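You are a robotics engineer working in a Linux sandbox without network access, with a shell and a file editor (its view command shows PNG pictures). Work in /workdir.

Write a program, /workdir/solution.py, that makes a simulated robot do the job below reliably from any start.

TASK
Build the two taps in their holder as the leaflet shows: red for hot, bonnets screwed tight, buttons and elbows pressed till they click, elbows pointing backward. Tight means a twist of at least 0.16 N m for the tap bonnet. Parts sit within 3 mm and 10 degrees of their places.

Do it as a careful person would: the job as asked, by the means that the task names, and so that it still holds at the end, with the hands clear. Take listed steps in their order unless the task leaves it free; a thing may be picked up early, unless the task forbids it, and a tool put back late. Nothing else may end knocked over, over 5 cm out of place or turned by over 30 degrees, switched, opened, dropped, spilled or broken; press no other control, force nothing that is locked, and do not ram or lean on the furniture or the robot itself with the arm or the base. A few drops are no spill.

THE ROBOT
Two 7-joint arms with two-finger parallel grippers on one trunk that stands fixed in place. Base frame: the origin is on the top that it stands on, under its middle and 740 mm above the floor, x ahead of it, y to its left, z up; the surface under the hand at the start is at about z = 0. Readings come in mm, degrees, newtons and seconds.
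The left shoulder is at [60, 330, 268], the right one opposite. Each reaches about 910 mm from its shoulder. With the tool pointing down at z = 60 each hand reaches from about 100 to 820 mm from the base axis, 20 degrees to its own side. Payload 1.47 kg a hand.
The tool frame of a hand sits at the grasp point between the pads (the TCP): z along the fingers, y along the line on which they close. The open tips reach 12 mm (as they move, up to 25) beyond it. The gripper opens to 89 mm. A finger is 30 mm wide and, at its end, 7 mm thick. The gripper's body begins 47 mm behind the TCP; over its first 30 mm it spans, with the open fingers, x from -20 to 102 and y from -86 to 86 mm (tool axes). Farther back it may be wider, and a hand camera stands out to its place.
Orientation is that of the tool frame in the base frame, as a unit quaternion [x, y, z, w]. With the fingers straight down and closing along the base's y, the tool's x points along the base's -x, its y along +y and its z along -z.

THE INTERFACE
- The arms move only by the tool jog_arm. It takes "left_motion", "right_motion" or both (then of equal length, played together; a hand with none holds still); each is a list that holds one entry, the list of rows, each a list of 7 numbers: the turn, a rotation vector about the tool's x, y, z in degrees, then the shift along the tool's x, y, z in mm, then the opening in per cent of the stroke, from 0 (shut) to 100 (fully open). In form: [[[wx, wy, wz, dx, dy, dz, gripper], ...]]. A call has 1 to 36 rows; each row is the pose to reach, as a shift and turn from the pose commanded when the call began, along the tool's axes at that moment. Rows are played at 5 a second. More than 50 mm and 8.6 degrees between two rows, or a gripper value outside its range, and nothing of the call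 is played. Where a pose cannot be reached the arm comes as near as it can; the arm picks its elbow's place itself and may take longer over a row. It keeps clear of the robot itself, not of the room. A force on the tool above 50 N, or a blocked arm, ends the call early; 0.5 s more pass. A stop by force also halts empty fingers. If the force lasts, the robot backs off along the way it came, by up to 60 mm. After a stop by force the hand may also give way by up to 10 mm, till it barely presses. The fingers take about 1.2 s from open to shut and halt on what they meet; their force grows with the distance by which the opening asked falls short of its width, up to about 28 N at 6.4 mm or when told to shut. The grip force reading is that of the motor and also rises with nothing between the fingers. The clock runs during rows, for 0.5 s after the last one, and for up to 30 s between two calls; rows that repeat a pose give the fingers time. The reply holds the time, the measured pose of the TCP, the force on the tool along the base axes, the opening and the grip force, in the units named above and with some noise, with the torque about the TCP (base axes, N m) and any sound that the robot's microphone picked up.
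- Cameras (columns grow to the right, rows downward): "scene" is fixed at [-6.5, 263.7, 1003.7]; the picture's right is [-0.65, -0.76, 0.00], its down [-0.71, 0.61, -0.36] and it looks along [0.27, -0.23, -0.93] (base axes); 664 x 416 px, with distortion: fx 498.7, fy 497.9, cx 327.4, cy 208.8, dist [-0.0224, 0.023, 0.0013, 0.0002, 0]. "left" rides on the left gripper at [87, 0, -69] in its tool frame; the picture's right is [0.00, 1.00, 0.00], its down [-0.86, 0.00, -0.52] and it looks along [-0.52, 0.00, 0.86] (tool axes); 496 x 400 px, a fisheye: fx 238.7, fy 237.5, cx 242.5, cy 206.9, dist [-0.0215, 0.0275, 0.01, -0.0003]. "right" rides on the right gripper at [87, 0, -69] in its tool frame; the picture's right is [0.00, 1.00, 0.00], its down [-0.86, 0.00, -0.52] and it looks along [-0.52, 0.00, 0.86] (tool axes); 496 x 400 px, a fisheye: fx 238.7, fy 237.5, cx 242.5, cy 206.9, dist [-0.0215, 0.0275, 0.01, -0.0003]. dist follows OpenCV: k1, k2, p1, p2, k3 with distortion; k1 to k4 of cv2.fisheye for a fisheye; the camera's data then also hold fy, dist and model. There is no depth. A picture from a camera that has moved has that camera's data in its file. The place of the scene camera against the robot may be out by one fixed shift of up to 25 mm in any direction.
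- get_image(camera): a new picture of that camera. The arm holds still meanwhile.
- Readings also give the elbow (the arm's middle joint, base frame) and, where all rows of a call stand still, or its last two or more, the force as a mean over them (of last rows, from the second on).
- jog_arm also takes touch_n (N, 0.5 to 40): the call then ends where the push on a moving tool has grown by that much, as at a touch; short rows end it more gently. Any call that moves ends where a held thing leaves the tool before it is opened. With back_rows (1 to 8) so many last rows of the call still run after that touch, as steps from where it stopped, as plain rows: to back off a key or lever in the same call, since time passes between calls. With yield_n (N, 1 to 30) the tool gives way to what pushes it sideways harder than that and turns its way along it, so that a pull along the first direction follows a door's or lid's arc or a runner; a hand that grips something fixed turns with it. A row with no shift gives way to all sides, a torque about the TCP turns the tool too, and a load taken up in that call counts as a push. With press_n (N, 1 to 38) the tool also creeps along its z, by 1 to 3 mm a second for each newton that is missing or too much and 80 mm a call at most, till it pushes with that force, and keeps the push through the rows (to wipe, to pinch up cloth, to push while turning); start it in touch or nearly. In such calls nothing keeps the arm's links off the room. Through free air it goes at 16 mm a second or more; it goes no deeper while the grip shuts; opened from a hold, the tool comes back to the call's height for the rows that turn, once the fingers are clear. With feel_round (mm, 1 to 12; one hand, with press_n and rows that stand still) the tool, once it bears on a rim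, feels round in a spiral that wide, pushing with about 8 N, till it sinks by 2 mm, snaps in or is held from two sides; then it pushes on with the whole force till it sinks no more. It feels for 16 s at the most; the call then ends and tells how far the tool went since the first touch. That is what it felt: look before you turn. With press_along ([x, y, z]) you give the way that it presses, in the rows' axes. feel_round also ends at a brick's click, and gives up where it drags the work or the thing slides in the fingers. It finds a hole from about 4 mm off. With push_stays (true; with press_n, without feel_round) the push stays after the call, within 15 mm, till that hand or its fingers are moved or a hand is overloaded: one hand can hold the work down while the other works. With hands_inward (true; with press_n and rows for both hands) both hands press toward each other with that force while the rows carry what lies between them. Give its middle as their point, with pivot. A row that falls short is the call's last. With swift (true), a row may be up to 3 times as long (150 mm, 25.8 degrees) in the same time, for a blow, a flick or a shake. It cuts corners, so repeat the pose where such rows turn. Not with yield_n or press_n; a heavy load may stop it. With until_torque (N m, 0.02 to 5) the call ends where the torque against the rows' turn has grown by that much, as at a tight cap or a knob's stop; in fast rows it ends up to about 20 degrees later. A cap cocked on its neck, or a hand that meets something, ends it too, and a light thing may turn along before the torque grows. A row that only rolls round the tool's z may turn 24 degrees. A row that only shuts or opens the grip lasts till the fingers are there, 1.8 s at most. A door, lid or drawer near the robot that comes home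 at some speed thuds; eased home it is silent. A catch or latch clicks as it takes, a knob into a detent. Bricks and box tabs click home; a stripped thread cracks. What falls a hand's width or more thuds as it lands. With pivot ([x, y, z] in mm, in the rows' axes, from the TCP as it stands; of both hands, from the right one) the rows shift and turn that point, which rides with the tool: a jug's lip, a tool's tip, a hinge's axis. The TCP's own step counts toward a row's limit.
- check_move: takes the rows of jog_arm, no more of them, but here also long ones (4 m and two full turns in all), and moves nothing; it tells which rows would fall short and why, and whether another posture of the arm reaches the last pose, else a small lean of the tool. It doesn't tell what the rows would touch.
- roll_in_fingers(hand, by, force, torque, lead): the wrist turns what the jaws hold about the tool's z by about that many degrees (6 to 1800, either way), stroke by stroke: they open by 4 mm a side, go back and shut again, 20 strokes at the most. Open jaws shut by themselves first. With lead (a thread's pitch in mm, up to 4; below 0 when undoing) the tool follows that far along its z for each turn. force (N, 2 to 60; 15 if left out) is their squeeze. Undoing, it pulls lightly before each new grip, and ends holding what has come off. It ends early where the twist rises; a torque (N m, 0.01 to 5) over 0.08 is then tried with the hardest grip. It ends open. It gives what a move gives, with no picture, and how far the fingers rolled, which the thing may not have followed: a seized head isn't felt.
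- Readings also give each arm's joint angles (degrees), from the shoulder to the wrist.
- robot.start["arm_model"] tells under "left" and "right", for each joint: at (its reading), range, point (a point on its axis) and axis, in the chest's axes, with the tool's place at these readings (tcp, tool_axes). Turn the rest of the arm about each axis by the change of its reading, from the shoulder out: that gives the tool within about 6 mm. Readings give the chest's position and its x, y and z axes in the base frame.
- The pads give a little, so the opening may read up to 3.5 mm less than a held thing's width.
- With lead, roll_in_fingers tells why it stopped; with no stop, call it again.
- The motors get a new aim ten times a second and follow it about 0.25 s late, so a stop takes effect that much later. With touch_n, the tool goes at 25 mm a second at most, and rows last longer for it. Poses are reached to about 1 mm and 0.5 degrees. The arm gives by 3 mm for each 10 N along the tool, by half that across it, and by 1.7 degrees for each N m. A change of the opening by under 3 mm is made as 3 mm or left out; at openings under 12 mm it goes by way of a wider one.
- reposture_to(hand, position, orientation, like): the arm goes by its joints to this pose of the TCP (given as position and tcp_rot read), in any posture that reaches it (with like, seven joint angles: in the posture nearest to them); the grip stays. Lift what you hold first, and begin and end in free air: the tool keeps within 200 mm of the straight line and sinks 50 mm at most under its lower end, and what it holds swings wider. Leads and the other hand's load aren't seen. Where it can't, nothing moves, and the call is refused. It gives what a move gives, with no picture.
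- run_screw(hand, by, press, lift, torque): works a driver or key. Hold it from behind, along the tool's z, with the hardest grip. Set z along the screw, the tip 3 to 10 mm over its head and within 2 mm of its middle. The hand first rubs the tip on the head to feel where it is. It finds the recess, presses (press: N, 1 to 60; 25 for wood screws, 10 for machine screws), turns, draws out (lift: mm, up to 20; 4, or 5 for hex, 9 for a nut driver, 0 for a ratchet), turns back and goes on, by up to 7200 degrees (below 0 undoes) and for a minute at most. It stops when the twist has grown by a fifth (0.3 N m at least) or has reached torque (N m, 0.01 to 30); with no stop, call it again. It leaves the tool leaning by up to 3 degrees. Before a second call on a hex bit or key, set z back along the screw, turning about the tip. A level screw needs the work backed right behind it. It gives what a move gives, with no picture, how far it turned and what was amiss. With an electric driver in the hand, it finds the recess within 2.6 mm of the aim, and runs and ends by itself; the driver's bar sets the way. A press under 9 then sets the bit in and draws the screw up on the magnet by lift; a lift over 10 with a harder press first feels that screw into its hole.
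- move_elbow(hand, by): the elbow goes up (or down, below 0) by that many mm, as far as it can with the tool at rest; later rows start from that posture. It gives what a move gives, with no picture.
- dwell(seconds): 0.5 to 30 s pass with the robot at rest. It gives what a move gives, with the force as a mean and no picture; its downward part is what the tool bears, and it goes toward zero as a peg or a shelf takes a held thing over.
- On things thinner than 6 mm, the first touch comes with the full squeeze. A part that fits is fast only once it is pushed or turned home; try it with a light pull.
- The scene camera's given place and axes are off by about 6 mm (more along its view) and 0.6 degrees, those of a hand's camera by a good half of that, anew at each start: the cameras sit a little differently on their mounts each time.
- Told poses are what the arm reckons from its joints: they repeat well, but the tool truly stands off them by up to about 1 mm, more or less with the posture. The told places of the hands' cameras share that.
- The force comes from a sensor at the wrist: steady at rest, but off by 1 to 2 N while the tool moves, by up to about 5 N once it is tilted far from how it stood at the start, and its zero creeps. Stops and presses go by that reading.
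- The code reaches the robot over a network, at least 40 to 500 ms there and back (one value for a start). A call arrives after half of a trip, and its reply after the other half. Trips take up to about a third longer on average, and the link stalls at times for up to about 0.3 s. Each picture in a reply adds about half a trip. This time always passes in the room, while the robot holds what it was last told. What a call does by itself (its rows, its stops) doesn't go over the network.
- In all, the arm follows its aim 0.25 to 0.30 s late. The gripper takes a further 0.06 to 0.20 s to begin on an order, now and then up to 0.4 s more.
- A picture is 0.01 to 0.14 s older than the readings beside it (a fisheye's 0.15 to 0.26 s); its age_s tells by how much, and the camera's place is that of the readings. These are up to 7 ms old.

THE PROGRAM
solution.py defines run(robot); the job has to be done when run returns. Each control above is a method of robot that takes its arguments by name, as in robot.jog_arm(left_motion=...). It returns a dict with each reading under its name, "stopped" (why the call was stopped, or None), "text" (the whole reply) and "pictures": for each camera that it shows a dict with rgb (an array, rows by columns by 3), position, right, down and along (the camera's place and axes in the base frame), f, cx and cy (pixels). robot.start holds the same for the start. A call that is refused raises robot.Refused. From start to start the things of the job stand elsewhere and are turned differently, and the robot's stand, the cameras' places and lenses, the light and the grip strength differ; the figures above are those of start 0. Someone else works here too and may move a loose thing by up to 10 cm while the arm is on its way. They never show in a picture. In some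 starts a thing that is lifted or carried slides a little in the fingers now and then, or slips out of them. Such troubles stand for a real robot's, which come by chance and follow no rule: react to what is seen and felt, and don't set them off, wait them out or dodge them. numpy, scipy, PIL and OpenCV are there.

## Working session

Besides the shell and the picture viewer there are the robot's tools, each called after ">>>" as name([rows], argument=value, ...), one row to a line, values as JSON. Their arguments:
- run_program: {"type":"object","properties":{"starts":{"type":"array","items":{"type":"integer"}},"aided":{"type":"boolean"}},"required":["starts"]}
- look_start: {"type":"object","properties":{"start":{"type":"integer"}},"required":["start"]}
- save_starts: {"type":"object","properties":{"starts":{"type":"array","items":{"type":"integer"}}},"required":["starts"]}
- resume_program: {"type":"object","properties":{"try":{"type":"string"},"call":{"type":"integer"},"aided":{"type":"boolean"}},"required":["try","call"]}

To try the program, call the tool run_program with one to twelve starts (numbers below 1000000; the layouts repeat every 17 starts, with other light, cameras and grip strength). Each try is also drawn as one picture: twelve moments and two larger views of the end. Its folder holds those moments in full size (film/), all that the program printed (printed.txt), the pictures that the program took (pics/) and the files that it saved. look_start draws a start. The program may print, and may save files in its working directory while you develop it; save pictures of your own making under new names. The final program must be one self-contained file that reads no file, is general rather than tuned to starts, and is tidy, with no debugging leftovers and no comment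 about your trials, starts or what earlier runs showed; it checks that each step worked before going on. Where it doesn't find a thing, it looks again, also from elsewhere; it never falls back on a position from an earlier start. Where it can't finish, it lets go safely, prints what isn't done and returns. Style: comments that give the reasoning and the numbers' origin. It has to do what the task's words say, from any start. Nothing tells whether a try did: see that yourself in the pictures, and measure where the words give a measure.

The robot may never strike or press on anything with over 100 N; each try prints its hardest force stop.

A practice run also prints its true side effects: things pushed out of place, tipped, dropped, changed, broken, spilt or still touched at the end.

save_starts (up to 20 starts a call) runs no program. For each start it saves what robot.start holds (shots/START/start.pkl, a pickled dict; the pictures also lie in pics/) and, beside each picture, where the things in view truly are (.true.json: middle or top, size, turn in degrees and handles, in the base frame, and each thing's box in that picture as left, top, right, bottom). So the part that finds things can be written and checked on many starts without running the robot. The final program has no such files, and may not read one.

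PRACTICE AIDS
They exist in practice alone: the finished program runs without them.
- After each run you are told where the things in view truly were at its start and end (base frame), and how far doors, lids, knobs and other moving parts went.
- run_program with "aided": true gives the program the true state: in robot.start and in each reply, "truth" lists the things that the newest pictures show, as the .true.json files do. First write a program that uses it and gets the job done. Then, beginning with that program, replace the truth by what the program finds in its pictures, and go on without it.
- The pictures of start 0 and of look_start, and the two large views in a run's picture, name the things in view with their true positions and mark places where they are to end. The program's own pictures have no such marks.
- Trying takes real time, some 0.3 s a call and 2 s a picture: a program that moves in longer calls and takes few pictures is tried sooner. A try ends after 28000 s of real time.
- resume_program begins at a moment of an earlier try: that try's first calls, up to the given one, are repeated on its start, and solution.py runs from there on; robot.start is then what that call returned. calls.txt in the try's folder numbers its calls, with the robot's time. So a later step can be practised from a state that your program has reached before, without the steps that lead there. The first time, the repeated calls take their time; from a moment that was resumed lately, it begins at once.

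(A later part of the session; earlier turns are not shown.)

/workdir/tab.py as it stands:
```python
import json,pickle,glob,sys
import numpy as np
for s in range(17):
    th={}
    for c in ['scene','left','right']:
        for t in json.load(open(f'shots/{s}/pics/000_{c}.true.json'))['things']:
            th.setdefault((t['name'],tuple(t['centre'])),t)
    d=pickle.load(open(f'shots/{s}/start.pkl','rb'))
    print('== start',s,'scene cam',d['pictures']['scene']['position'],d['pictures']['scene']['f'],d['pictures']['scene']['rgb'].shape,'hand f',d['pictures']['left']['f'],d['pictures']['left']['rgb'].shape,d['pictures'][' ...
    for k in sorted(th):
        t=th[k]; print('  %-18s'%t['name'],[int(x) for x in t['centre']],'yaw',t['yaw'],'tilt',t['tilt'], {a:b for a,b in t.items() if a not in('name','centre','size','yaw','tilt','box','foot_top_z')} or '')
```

View /workdir/v/m0.png

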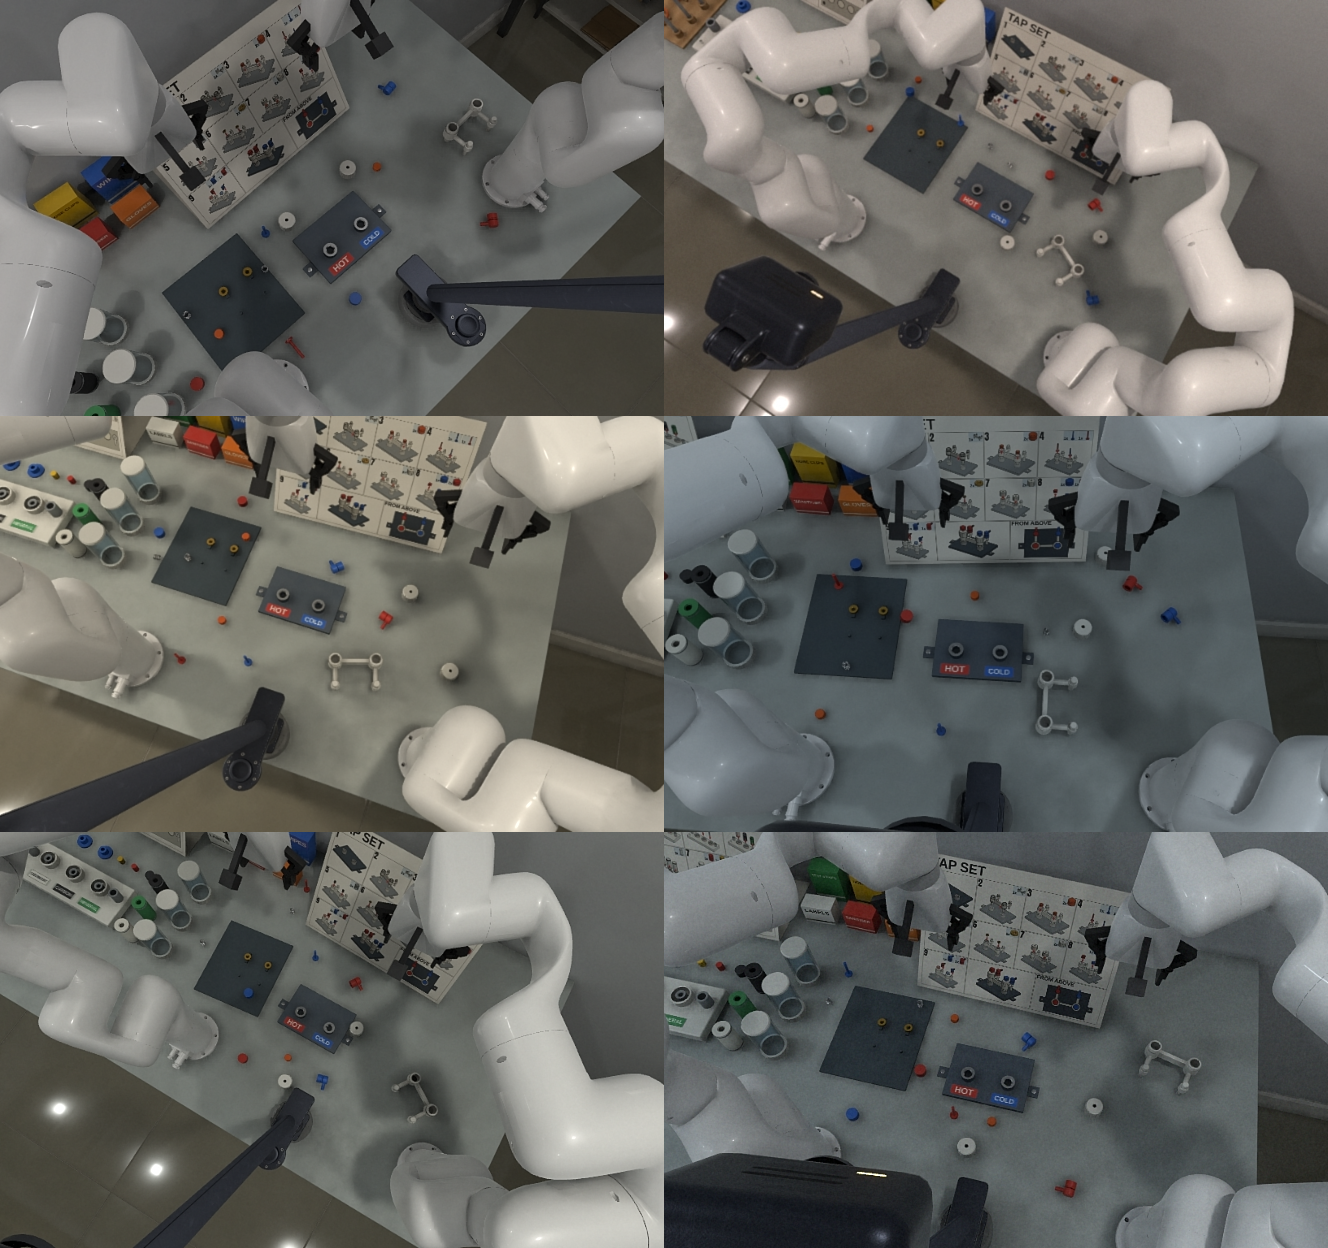

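View /workdir/v/m1.png

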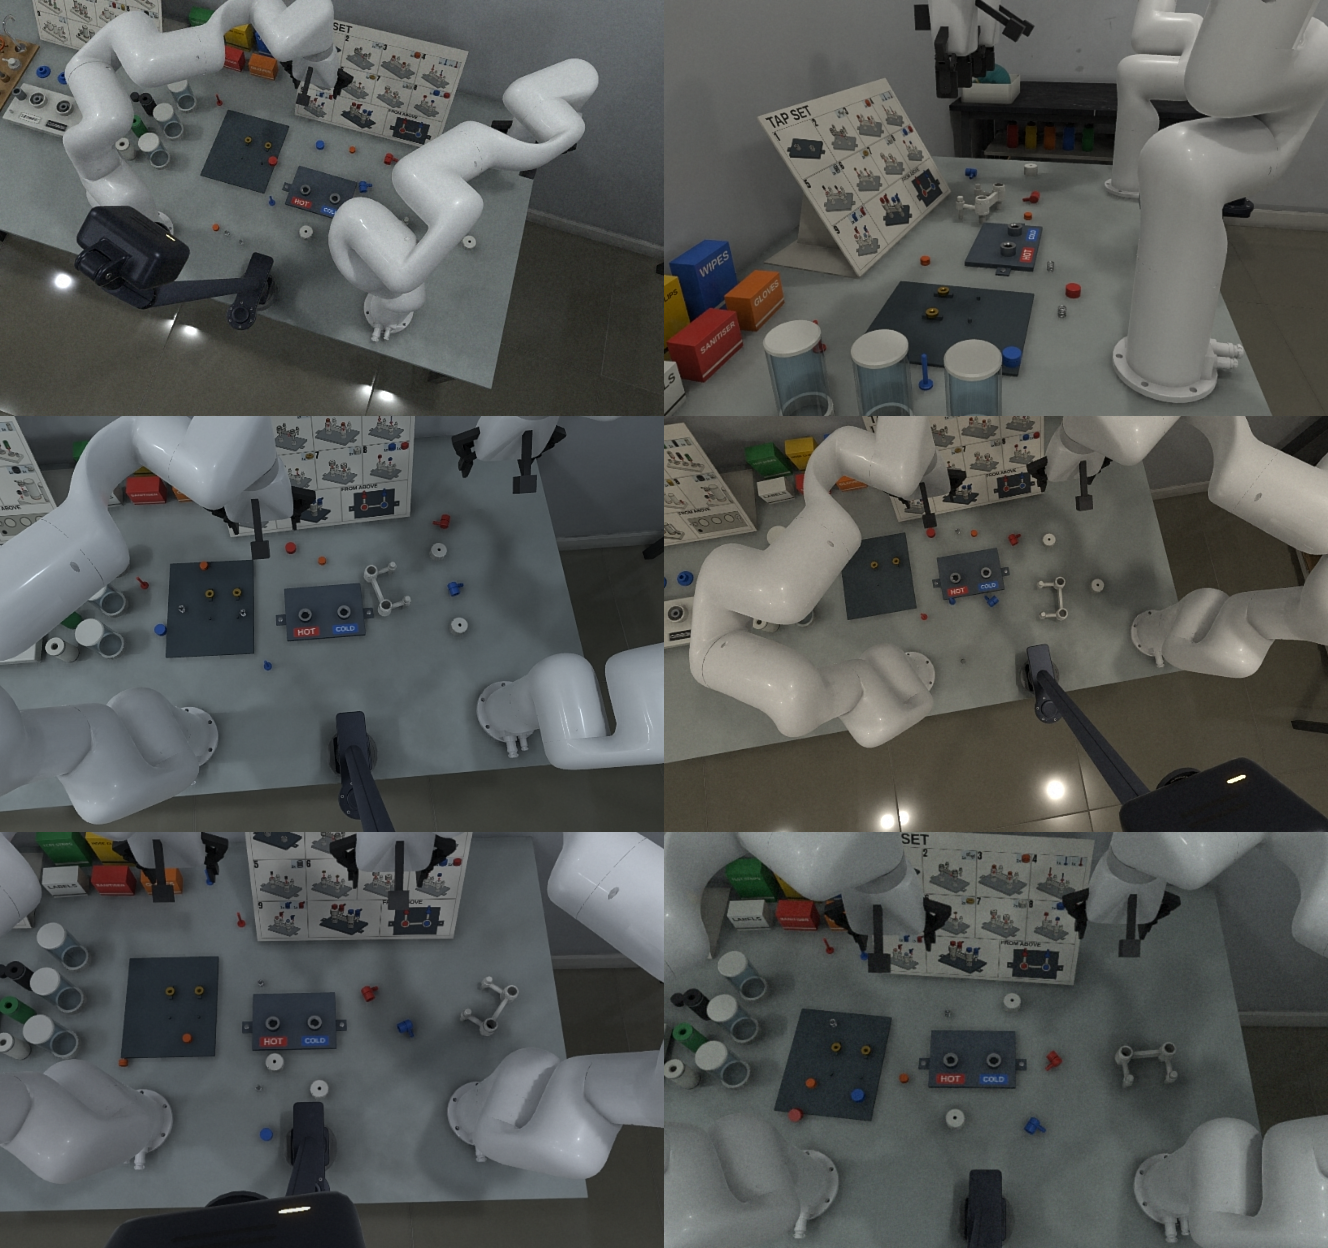

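View /workdir/v/m2.png

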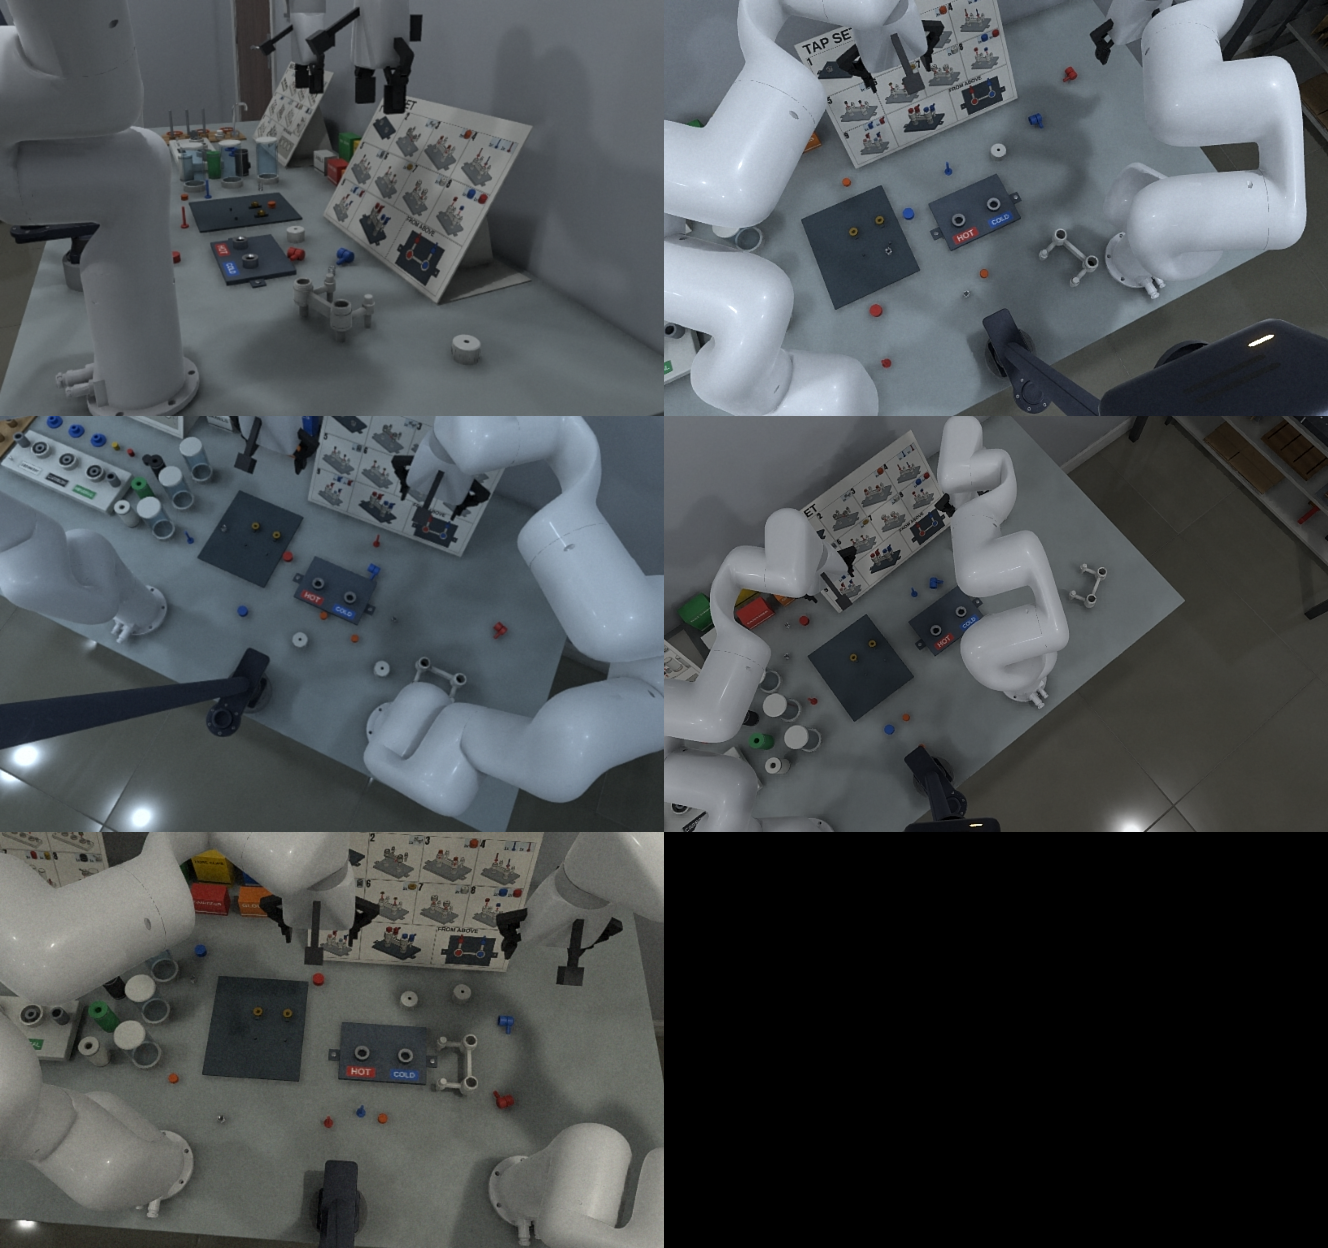

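```bash
cd /workdir; cat > lib0.py <<'E'
import numpy as np, cv2, time
from scipy.spatial.transform import Rotation as Rot, Slerp
CAM=np.array([87.,0,-69])
def down(yaw=0.):
    return Rot.from_euler('z',yaw,degrees=True).as_matrix()@np.diag([-1.,1,-1])
class Arm:
    def __init__(s,robot,side):
        s.r=robot; s.side=side; s.take(robot.start); s.g=100
    def take(s,d):
        s.last=d
        s.p=np.array(d[s.side+'_position'],float); s.R=Rot.from_quat(d[s.side+'_tcp_rot']).as_matrix()
        return d
    def rows(s,p,R,g,step=40,astep=7.5):
        dp=s.R.T@(np.array(p,float)-s.p); w=Rot.from_matrix(s.R.T@R).as_rotvec(degrees=True)
        n=int(max(1,np.ceil(np.linalg.norm(dp)/step),np.ceil(np.linalg.norm(w)/astep)))
        return [[*map(float,w*i/n),*map(float,dp*i/n),float(g)] for i in range(1,n+1)]
    def go(s,p,R=None,g=None,step=40,**kw):
        R=s.R if R is None else R
        if g is not None: s.g=g
        while True:
            rows=s.rows(p,R,s.g,step)
            d=s.take(s.r.jog_arm(**{s.side+'_motion':[rows[:36]]},**kw))
            if len(rows)<=36 or d['stopped']: break
        e=np.linalg.norm(s.p-p)
        if e>2 or d['stopped']: print('go',s.side,np.round(p,1),'err',round(e,1),d['stopped'])
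        return d
    def pic(s):
        return s.r.get_image(camera=s.side)['pictures'][s.side]
E
cat > solution.py <<'E'
import sys,os
print(os.getcwd(),os.listdir('.'))
sys.path.insert(0,'/workdir')
from lib0 import *
def run(robot):
    print(dir(robot))
    L=Arm(robot,'left'); Rr=Arm(robot,'right')
    lf=[t for t in robot.start['truth'] if t['name']=='tap leaflet'][0]
    print(robot.start['truth'])
    c=np.array(lf['centre']); yaw=lf['yaw']+90
    Z=Rot.from_euler('z',yaw,degrees=True).as_matrix()
    d=Rr.go([330,-300,300],down(0))
    print(d['text'])
    up=Z@np.array([0.57,0,0.82]); n=Z@np.array([-0.82,0,0.57]); side=Z@np.array([0,1.,0])
    R=Z@Rot.from_euler('y',-24,degrees=True).as_matrix()@down(0)
    cam=c+n*280
    L.go(cam-R@CAM,R); L.pic()
    for j,v in enumerate((95,15,-65)):
        for u in (150,50,-50,-150)[::1 if j%2==0 else -1]:
            cam=c+n*150+up*v+side*u
            d=L.go(cam-R@CAM,R); L.pic()
    print(d['text'])
    print(robot.get_image(camera='left')['text'])
E
```

```text
(no output)
```

>>> run_program(starts=[2], aided=true)

```text
start 2: the program ran to its end; ended at 26 s after 28 calls; force stops 0; side effects: none; picture: runs/003_start2/film.png
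truly, at the start (base frame, mm): tap block middle [176.0, -136.0, 28.0], turned 108.0 degrees; valve seal middle [202.0, 184.0, 6.0], turned -103.0 degrees; red plunger middle [89.0, 232.0, 23.0], turned -114.0 degrees; spring middle [321.0, 321.0, 13.0], turned 69.0 degrees; brass washer middle [375.0, 285.0, 16.0], turned -90.0 degrees; valve seal middle [416.0, 212.0, 12.0], turned -103.0 degrees; blue plunger middle [132.0, 92.0, 23.0], turned -48.0 degrees; spring middle [301.0, 395.0, 6.0], turned 6.0 degrees; brass washer middle [375.0, 225.0, 16.0], turned -90.0 degrees; tap bonnet middle [397.0, -197.0, 12.0], turned 127.0 degrees; red push button middle [510.0, 262.0, 7.0], turned -34.0 degrees; red hose elbow middle [316.0, -160.0, 8.0], turned 163.0 degrees; tap bonnet middle [246.0, -324.0, 12.0], turned -154.0 degrees; blue push button middle [363.0, 418.0, 7.0], turned 170.0 degrees; blue hose elbow middle [413.0, -14.0, 8.0], turned 44.0 degrees; tap leaflet middle [614.0, -28.0, 133.0], turned -88.0 degrees
truly, at the end (base frame, mm): tap block middle [176.0, -136.0, 28.0], turned 108.0 degrees; valve seal middle [202.0, 184.0, 6.0], turned -103.0 degrees; red plunger middle [89.0, 232.0, 23.0], turned -114.0 degrees; spring middle [321.0, 321.0, 13.0], turned 69.0 degrees; brass washer middle [375.0, 285.0, 16.0], turned -90.0 degrees; valve seal middle [416.0, 212.0, 12.0], turned -103.0 degrees; blue plunger middle [132.0, 92.0, 23.0], turned -48.0 degrees; spring middle [301.0, 395.0, 6.0], turned 6.0 degrees; brass washer middle [375.0, 225.0, 16.0], turned -90.0 degrees; tap bonnet middle [397.0, -197.0, 12.0], turned 127.0 degrees; red push button middle [510.0, 262.0, 7.0], turned -34.0 degrees; red hose elbow middle [316.0, -160.0,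 8.0], turned 163.0 degrees; tap bonnet middle [246.0, -324.0, 12.0], turned -154.0 degrees; blue push button middle [363.0, 418.0, 7.0], turned 170.0 degrees; blue hose elbow middle [413.0, -14.0, 8.0], turned 44.0 degrees; tap leaflet middle [622.0, -27.0, 133.0], turned -89.0 degrees
_top_z': [0.0, 24.0]}, {'name': 'red push button', 'centre': [510.0, 262.0, 7.0], 'size': [24.0, 24.0, 14.0], 'yaw': -34.0, 'tilt': 0, 'foot_top_z': [0.0, 14.0]}, {'name': 'red hose elbow', 'centre': [316.0, -160.0, 8.0], 'size': [21.0, 37.0, 27.0], 'yaw': 163.0, 'tilt': 90, 'foot_top_z': [-6.0, 23.0]}, {'name': 'tap bonnet', 'centre': [246.0, -324.0, 12.0], 'size': [35.0, 35.0, 24.0], 'yaw': -154.0, 'tilt': 0, 'foot_top_z': [0.0, 24.0]}, {'name': 'blue push button', 'centre': [363.0, 418.0, 7.0], 'size': [24.0, 24.0, 14.0], 'yaw': 170.0, 'tilt': 0, 'foot_top_z': [0.0, 14.0]}, {'name': 'blue hose elbow', 'centre': [413.0, -14.0, 8.0], 'size': [21.0, 37.0, 27.0], 'yaw': 44.0, 'tilt': 90, 'foot_top_z': [-6.0, 23.0]}, {'name': 'tap leaflet', 'centre': [614.0, -28.0, 133.0], 'size': [420.0, 193.0, 265.0], 'yaw': -88.0, 'tilt': 0, 'foot_top_z': [0.0, 265.0]}]
t: 1.1
left_position: [385.7, 66.1, 328.7]
left_tcp_rot: [0.0, 1.0, 0.001, 0.0]
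left_contact_force: [0.1, 0.0, 0.1]
left_wrist_torque: [0.0, 0.02, 0.0]
left_grip_width: 88.7
left_grasp_force: 0.1
left_joint angles: [40.0, -11.6, -0.9, 112.7, -0.3, 78.9, -140.8]
left_elbow: [55.0, 335.0, 566.1]
right_position: [329.9, -300.4, 299.8]
right_tcp_rot: [0.0, 1.0, 0.0, 0.002]
right_contact_force: [0.6, 0.2, 0.1]
right_wrist_torque: [-0.03, 0.08, 0.0]
right_grip_width: 88.7
right_grasp_force: 0.0
right_joint angles: [64.4, -57.2, -36.2, 138.2, -29.9, 92.6, -138.8]
right_elbow: [-8.1, -544.9, 462.0]
right joints allow a turn about the tool's z of: [360.0, -90.0]
chest position: [0.1, 0.1, 267.9]
chest axes: [[1.0, 0.0, 0.0], [0.0, 1.0, 0.0], [0.0, 0.0, 1.0]]
go left [ 657.9 -176.6  268.8] err 29.6 None
go left [556.3 120.1 137.6] err 2.0 None
t: 25.5
left_position: [566.3, -179.2, 137.7]
left_tcp_rot: [-0.018, 0.978, 0.005, 0.207]
left_contact_force: [0.3, 0.1, 0.0]
left_wrist_torque: [-0.02, 0.06, -0.03]
left_grip_width: 88.7
left_grasp_force: 0.1
left_joint angles: [48.8, 44.5, 1.5, 73.0, -26.0, 50.3, -113.5]
left_elbow: [219.1, 145.8, 439.9]
right_position: [329.8, -300.2, 300.1]
right_tcp_rot: [0.0, 1.0, 0.0, 0.001]
right_contact_force: [-0.2, 0.1, 0.2]
right_wrist_torque: [-0.02, -0.02, 0.0]
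right_grip_width: 88.7
right_grasp_force: 0.0
right_joint angles: [64.5, -57.0, -36.2, 138.0, -29.8, 92.7, -138.9]
right_elbow: [-8.1, -543.9, 463.0]
left joints allow a turn about the tool's z of: [70.0, -320.0]
chest position: [0.1, 0.1, 267.9]
chest axes: [[1.0, -0.0001, 0.0], [0.0001, 1.0, 0.0], [0.0, 0.0, 1.0]]
taken
```

```bash
cd /workdir; ls runs/003_start2 runs/003_start2/pics; head -c 600 runs/003_start2/printed.txt; head -5 runs/003_start2/calls.txt; python3 -c "
import cv2,numpy as np,glob
fs=sorted(glob.glob('runs/003_start2/pics/*left.png'))
print(fs)
ims=[cv2.imread(f)[::-1,::-1] for f in fs]
cv2.imwrite('v/a.png',cv2.resize(ims[1],None,fx=2.6,fy=2.6,interpolation=cv2.INTER_CUBIC))
"
```

```text
runs/003_start2:
calls.txt
film
film.png
pics
printed.txt
solution.py

runs/003_start2/pics:
000_left.json
000_left.png
000_right.json
000_right.png
000_scene.json
000_scene.png
003_left.json
003_left.png
005_left.json
005_left.png
008_left.json
008_left.png
010_left.json
010_left.png
013_left.json
013_left.png
015_left.json
015_left.png
017_left.json
017_left.png
020_left.json
020_left.png
022_left.json
022_left.png
024_left.json
024_left.png
027_left.json
027_left.png
029_left.json
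029_left.png
031_left.json
031_left.png
032_left.json
032_left.png
/workdir/runs/003_start2 ['.link', 'solution.py', 'printed.txt', 'pics']
['Refused', '__class__', '__delattr__', '__dict__', '__dir__', '__doc__', '__eq__', '__firstlineno__', '__format__', '__ge__', '__getattr__', '__getattribute__', '__getstate__', '__gt__', '__hash__', '__init__', '__init_subclass__', '__le__', '__lt__', '__module__', '__ne__', '__new__', '__reduce__', '__reduce_ex__', '__repr__', '__setattr__', '__sizeof__', '__static_attributes__', '__str__', '__subclasshook__', '__weakref__', '_answer', '_n', 'start']
[{'name': 'tap block', 'centre': [176.0, -136.0, 28.0], 'size': [113.01 1.1 s jog_arm
2 2.7 s jog_arm
3 2.9 s get_image
4 5.0 s jog_arm
5 5.2 s get_image
['runs/003_start2/pics/000_left.png', 'runs/003_start2/pics/003_left.png', 'runs/003_start2/pics/005_left.png', 'runs/003_start2/pics/008_left.png', 'runs/003_start2/pics/010_left.png', 'runs/003_start2/pics/013_left.png', 'runs/003_start2/pics/015_left.png', 'runs/003_start2/pics/017_left.png', 'runs/003_start2/pics/020_left.png', 'runs/003_start2/pics/022_left.png', 'runs/003_start2/pics/024_left.png', 'runs/003_start2/pics/027_left.png', 'runs/003_start2/pics/029_left.png', 'runs/003_start2/pics/031_left.png', 'runs/003_start2/pics/032_left.png']
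```

View /workdir/v/a.png

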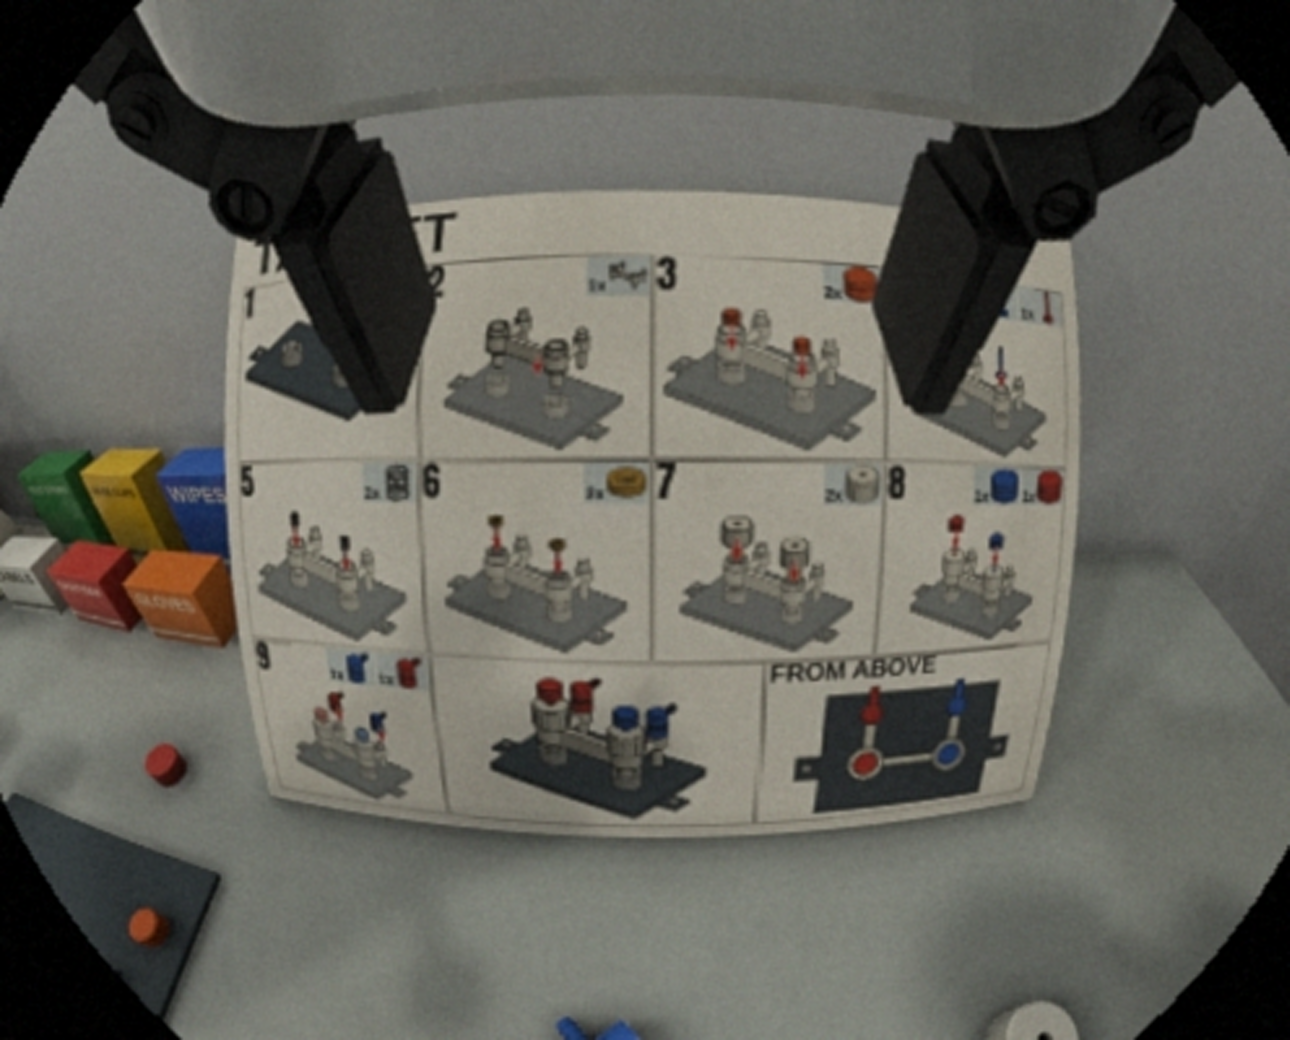

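```bash
cd /workdir; python3 -c "
import cv2,numpy as np,glob
fs=sorted(glob.glob('runs/003_start2/pics/*left.png'))
ims=[cv2.imread(f)[::-1,::-1] for f in fs][2:14]
c=lambda i: cv2.resize(ims[i][110:400,100:400],None,fx=2.2,fy=2.2,interpolation=cv2.INTER_CUBIC)
o=lambda a:np.clip(a*1.6,0,255).astype(np.uint8)
cv2.imwrite('v/a.png',o(np.vstack([np.hstack([c(1),c(2)]),np.hstack([c(3),c(7)])])))
cv2.imwrite('v/b.png',o(np.vstack([np.hstack([c(6),c(5)]),np.hstack([c(9),c(11)])])))
"
```

```text
(no output)
```

View /workdir/v/a.png

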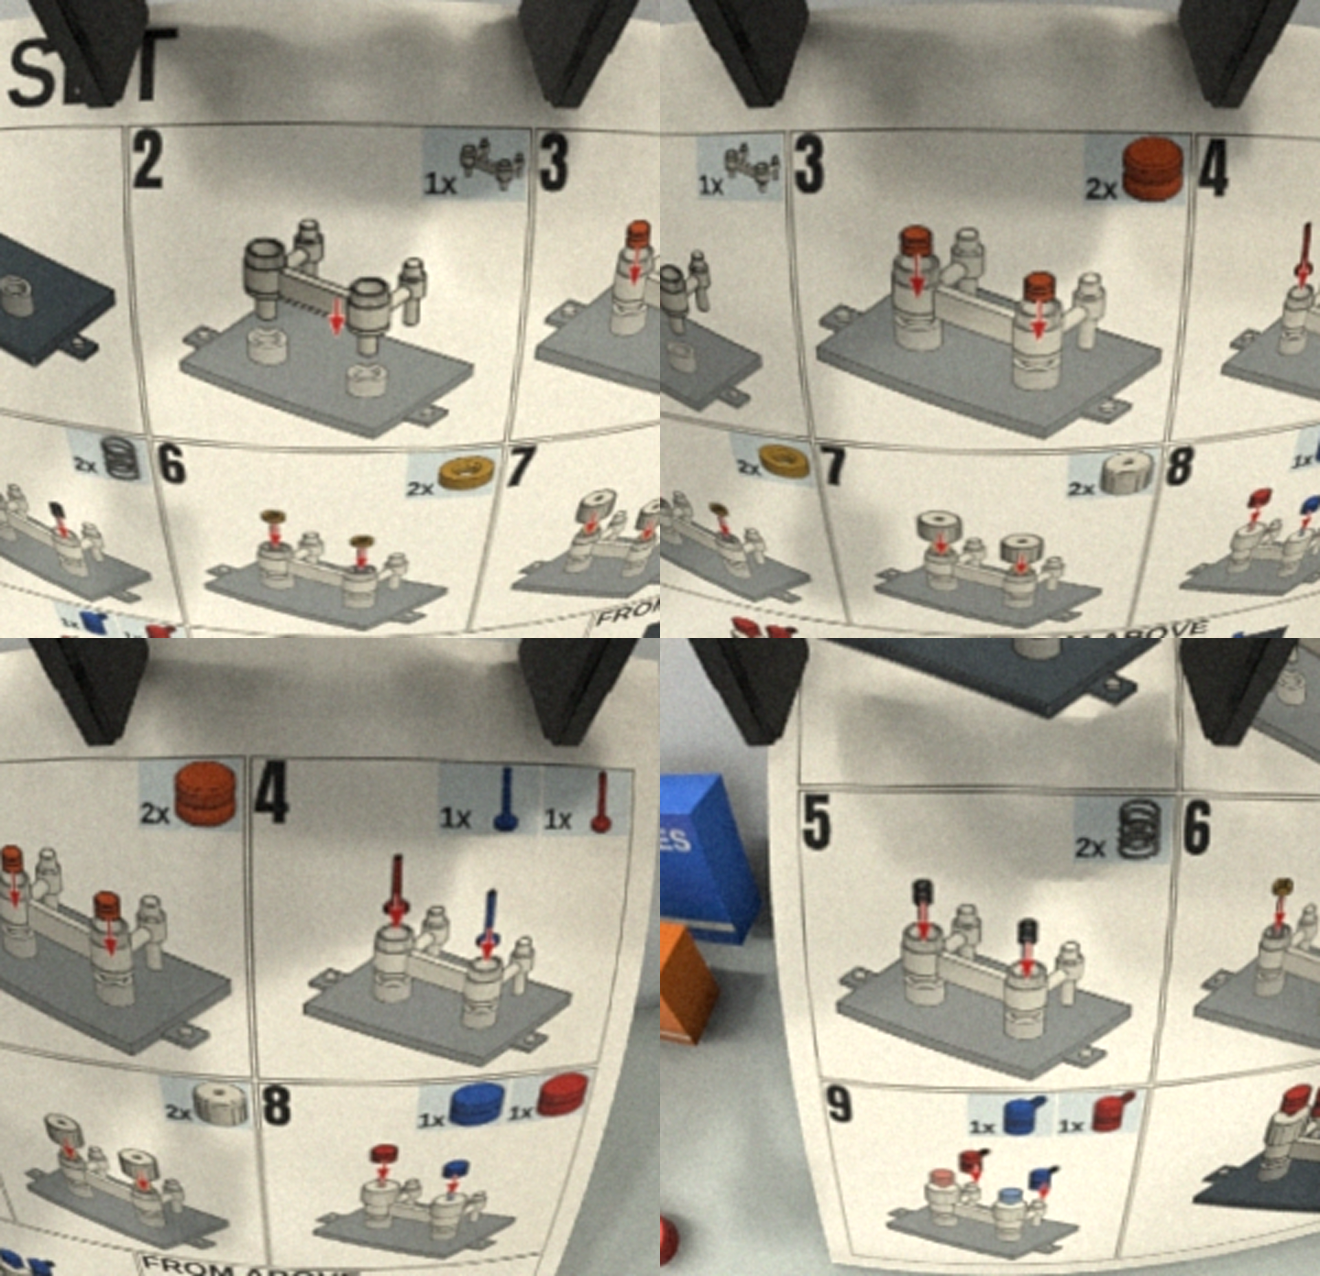

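View /workdir/v/b.png

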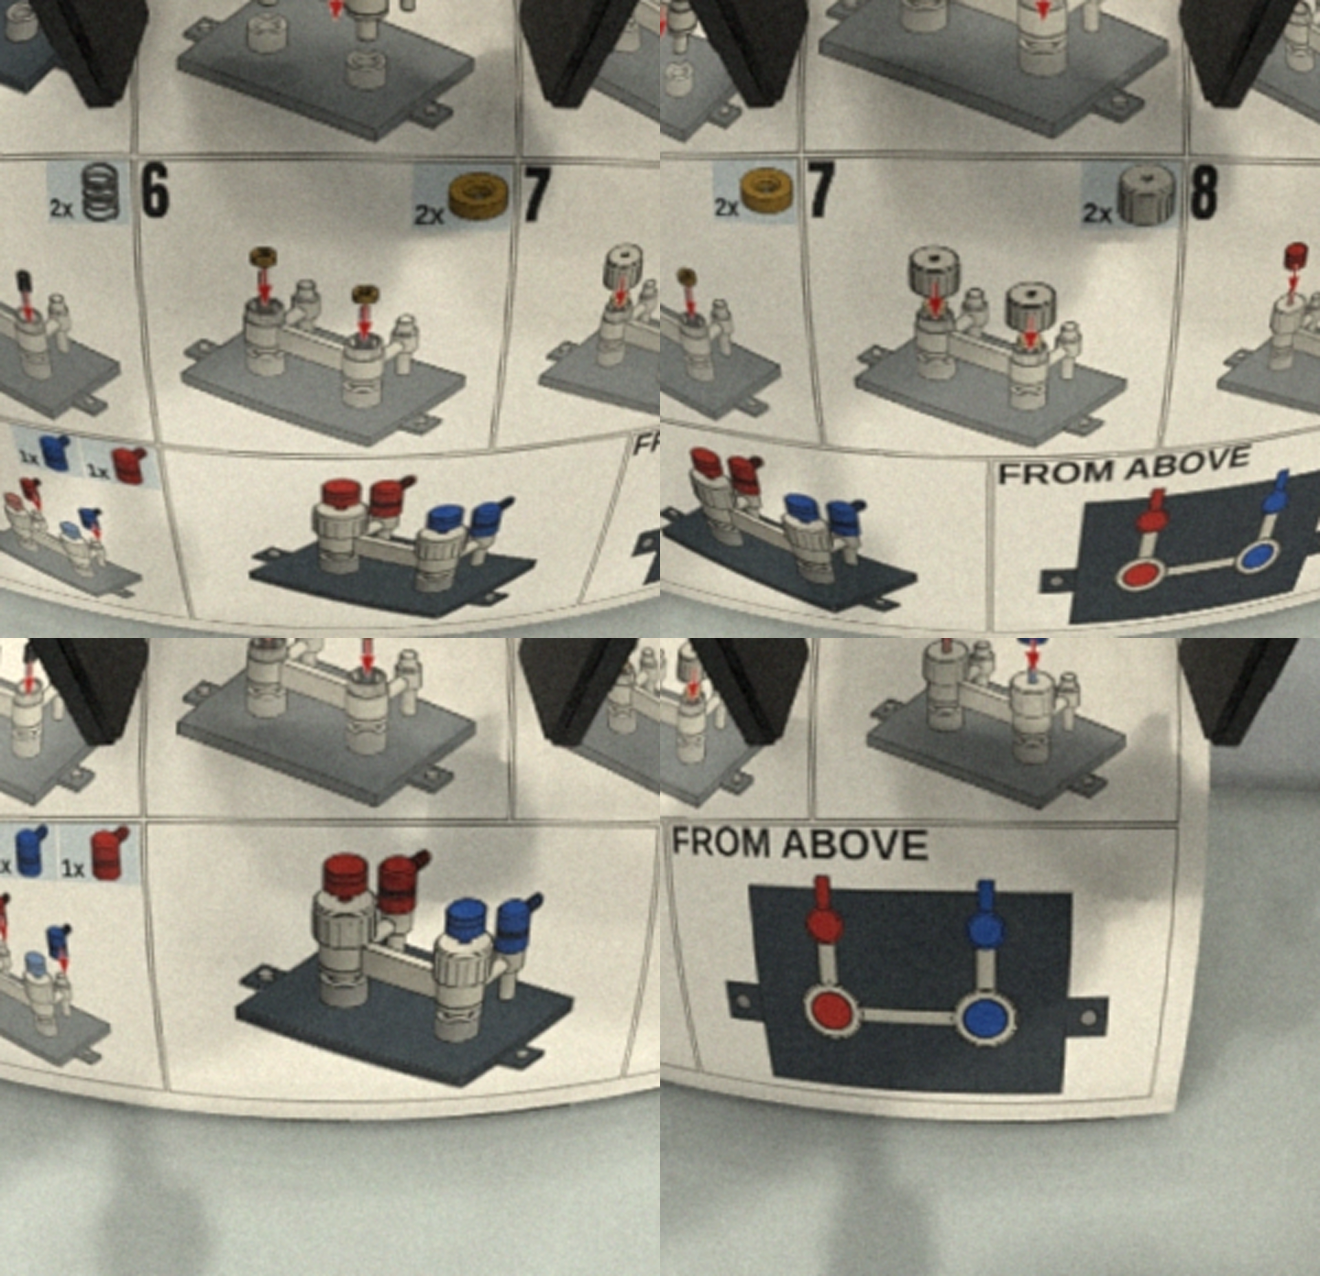

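```bash
cd /workdir
cat > solution.py <<'E'
import sys,os,pickle
sys.path.insert(0,'/workdir')
from lib0 import *
shots=[]
def run(robot):
    L=Arm(robot,'left'); Rr=Arm(robot,'right')
    T={}
    for t in robot.start['truth']: T.setdefault(t['name'],[]).append(np.array(t['centre']))
    def view(A,name,c,yaw,tilt,dist,off):
        # off: angle of the target from the tool's z, seen from the camera
        R=Rot.from_euler('z',yaw,degrees=True).as_matrix()@Rot.from_euler('y',-tilt,degrees=True).as_matrix()@down(0)
        a=np.radians(off); ray=R@np.array([-np.sin(a),0,np.cos(a)])
        p=c-ray*dist-R@CAM
        A.go([A.p[0],A.p[1],max(A.p[2],130)])
        A.go([p[0],p[1],max(p[2],130)],R)
        A.go(p,R,touch_n=None) if False else A.go(p,R)
        robot.dwell(seconds=0.5)
        pic=A.pic(); shots.append((name,A.side,pic,A.p,A.R,c,yaw,tilt))
    Rr.go([330,-300,300],down(0))
    H=np.array([316,30,20.])
    view(L,'holder',H,0,0,170,5)
    for yaw in (0,-45,-90): view(L,'holder',H,yaw,0,135,40)
    view(L,'holder',H,-90,30,150,40)
    w=np.array([375,285,14.])
    view(L,'washer',w,0,0,100,0); view(L,'washer',w,0,0,130,42);view(L,'washer',w,-90,35,135,42)
    for n,c in (('spring',[321,321,13]),('seal',[202,184,6]),('button',[510,262,7]),('springlying',[301,395,6])):
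        c=np.array(c,float)
        view(L,n,c,0,0,100,0); view(L,n,c,0,0,135,42)
    c=np.array([132,92,23.]); view(L,'plunger',c,-120,0,125,0); view(L,'plunger',c,-120,0,140,42); view(L,'plunger',c,-120,30,140,42)
    L.go([L.p[0],L.p[1],200]);L.go([330,300,300],down(0))
    c=np.array([176,-136,28.])
    view(Rr,'block',c,108,0,140,5)
    for yaw in (18,63,108,153,198): view(Rr,'block',c,yaw,0,160,38)
    for yaw in (108,198): view(Rr,'block',c,yaw,35,160,40)
    c=np.array([397,-197,12.]); view(Rr,'bonnet',c,90,0,105,0); view(Rr,'bonnet',c,90,0,135,42); view(Rr,'bonnet',c,90,35,135,42)
    c=np.array([316,-160,10.]); view(Rr,'elbow',c,73,0,100,0)
    for yaw in (-17,73,163,253): view(Rr,'elbow',c,yaw,0,135,42)
    for yaw in (163,73): view(Rr,'elbow',c,yaw,35,135,42)
    pickle.dump(shots,open('shots.pkl','wb'))
E
```

```text
(no output)
```

>>> run_program(starts=[2], aided=true)

```text
start 2: the program ran to its end; ended at 221 s after 188 calls; force stops 0; side effects: filter housing0 tipped; filter housing0 was pushed out of place; picture: runs/004_start2/film.png
truly, at the start (base frame, mm): tap block middle [176.0, -136.0, 28.0], turned 108.0 degrees; valve seal middle [202.0, 184.0, 6.0], turned -103.0 degrees; red plunger middle [89.0, 232.0, 23.0], turned -114.0 degrees; spring middle [321.0, 321.0, 13.0], turned 69.0 degrees; brass washer middle [375.0, 285.0, 16.0], turned -90.0 degrees; valve seal middle [416.0, 212.0, 12.0], turned -103.0 degrees; blue plunger middle [132.0, 92.0, 23.0], turned -48.0 degrees; spring middle [301.0, 395.0, 6.0], turned 6.0 degrees; brass washer middle [375.0, 225.0, 16.0], turned -90.0 degrees; tap bonnet middle [397.0, -197.0, 12.0], turned 127.0 degrees; red push button middle [510.0, 262.0, 7.0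], turned -34.0 degrees; red hose elbow middle [316.0, -160.0, 8.0], turned 163.0 degrees; tap bonnet middle [246.0, -324.0, 12.0], turned -154.0 degrees; blue push button middle [363.0, 418.0, 7.0], turned 170.0 degrees; blue hose elbow middle [413.0, -14.0, 8.0], turned 44.0 degrees; tap leaflet middle [614.0, -28.0, 133.0], turned -88.0 degrees
truly, at the end (base frame, mm): tap block middle [176.0, -136.0, 28.0], turned 108.0 degrees; valve seal middle [202.0, 184.0, 6.0], turned -103.0 degrees; red plunger middle [89.0, 232.0, 23.0], turned -114.0 degrees; spring middle [321.0, 321.0, 13.0], turned 69.0 degrees; brass washer middle [375.0, 285.0, 16.0], turned -90.0 degrees; valve seal middle [416.0, 212.0, 12.0], turned -103.0 degrees; blue plunger middle [132.0, 92.0, 23.0], turned -48.0 degrees; spring middle [301.0, 395.0, 6.0], turned 6.0 degrees; brass washer middle [375.0, 225.0, 16.0], turned -90.0 degrees; tap bonnet middle [397.0, -197.0, 12.0], turned 127.0 degrees; red push button middle [510.0, 262.0, 7.0], turned -34.0 degrees; red hose elbow middle [316.0, -160.0, 8.0], turned 163.0 degrees; tap bonnet middle [246.0, -324.0, 12.0], turned -154.0 degrees; blue push button middle [363.0, 418.0, 7.0], turned 170.0 degrees; blue hose elbow middle [413.0, -14.0, 8.0], turned 44.0 degrees; parts board middle [348.0, 285.0, 7.0], turned -90.0 degrees
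go left [316.   61.1 130. ] err 10.1 stopped in row 4 (left hand): the arm was blocked (forearm on something outside); the commanded pose is now the measured one
go left [316.   61.1  55. ] err 80.6 stopped in row 1 (left hand): the arm was blocked (forearm on something outside); the commanded pose is now the measured one
go left [375.  305.7 130. ] err 10.4 None
go left [375.  305.7  37.7] err 92.3 None
go left [143.7 112.2 130. ] err 12.0 None
go left [143.7 112.2  50. ] err 80.5 None
go right [ 186.3 -141.2  130. ] err 6.5 None
go right [ 186.3 -141.2   85.1] err 45.8 None
go right [ 186.9 -132.4  130. ] err 13.9 None
go right [ 186.9 -132.4   85.1] err 48.1 None
go right [ 189.5 -177.6  130. ] err 36.2 None
go right [ 189.5 -177.6   62.8] err 77.4 None
go right [ 217.6 -122.5  130. ] err 44.7 None
go right [ 217.6 -122.5   62.8] err 83.3 None
go right [ 397. -110.  130.] err 210.1 None
go right [ 397. -110.   48.] err 218.5 None
go right [ 397.  -200.3  130. ] err 200.7 None
go right [ 397.  -200.3   43.3] err 215.3 None
go right [ 397.  -217.7  130. ] err 202.4 None
go right [ 397.  -217.7   35.7] err 223.2 None
go right [ 319.2 -161.   130. ] err 4.2 None
go right [ 319.2 -161.    41.3] err 89.0 None
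go right [ 317.  -156.8  130. ] err 5.5 None
go right [ 317.  -156.8   41.3] err 89.8 None
go right [ 335.8 -166.1  130. ] err 24.6 None
go right [ 335.8 -166.1   33.7] err 101.4 None
go right [ 309.9 -179.8  130. ] err 20.9 None
go right [ 309.9 -179.8   33.7] err 98.7 None
```

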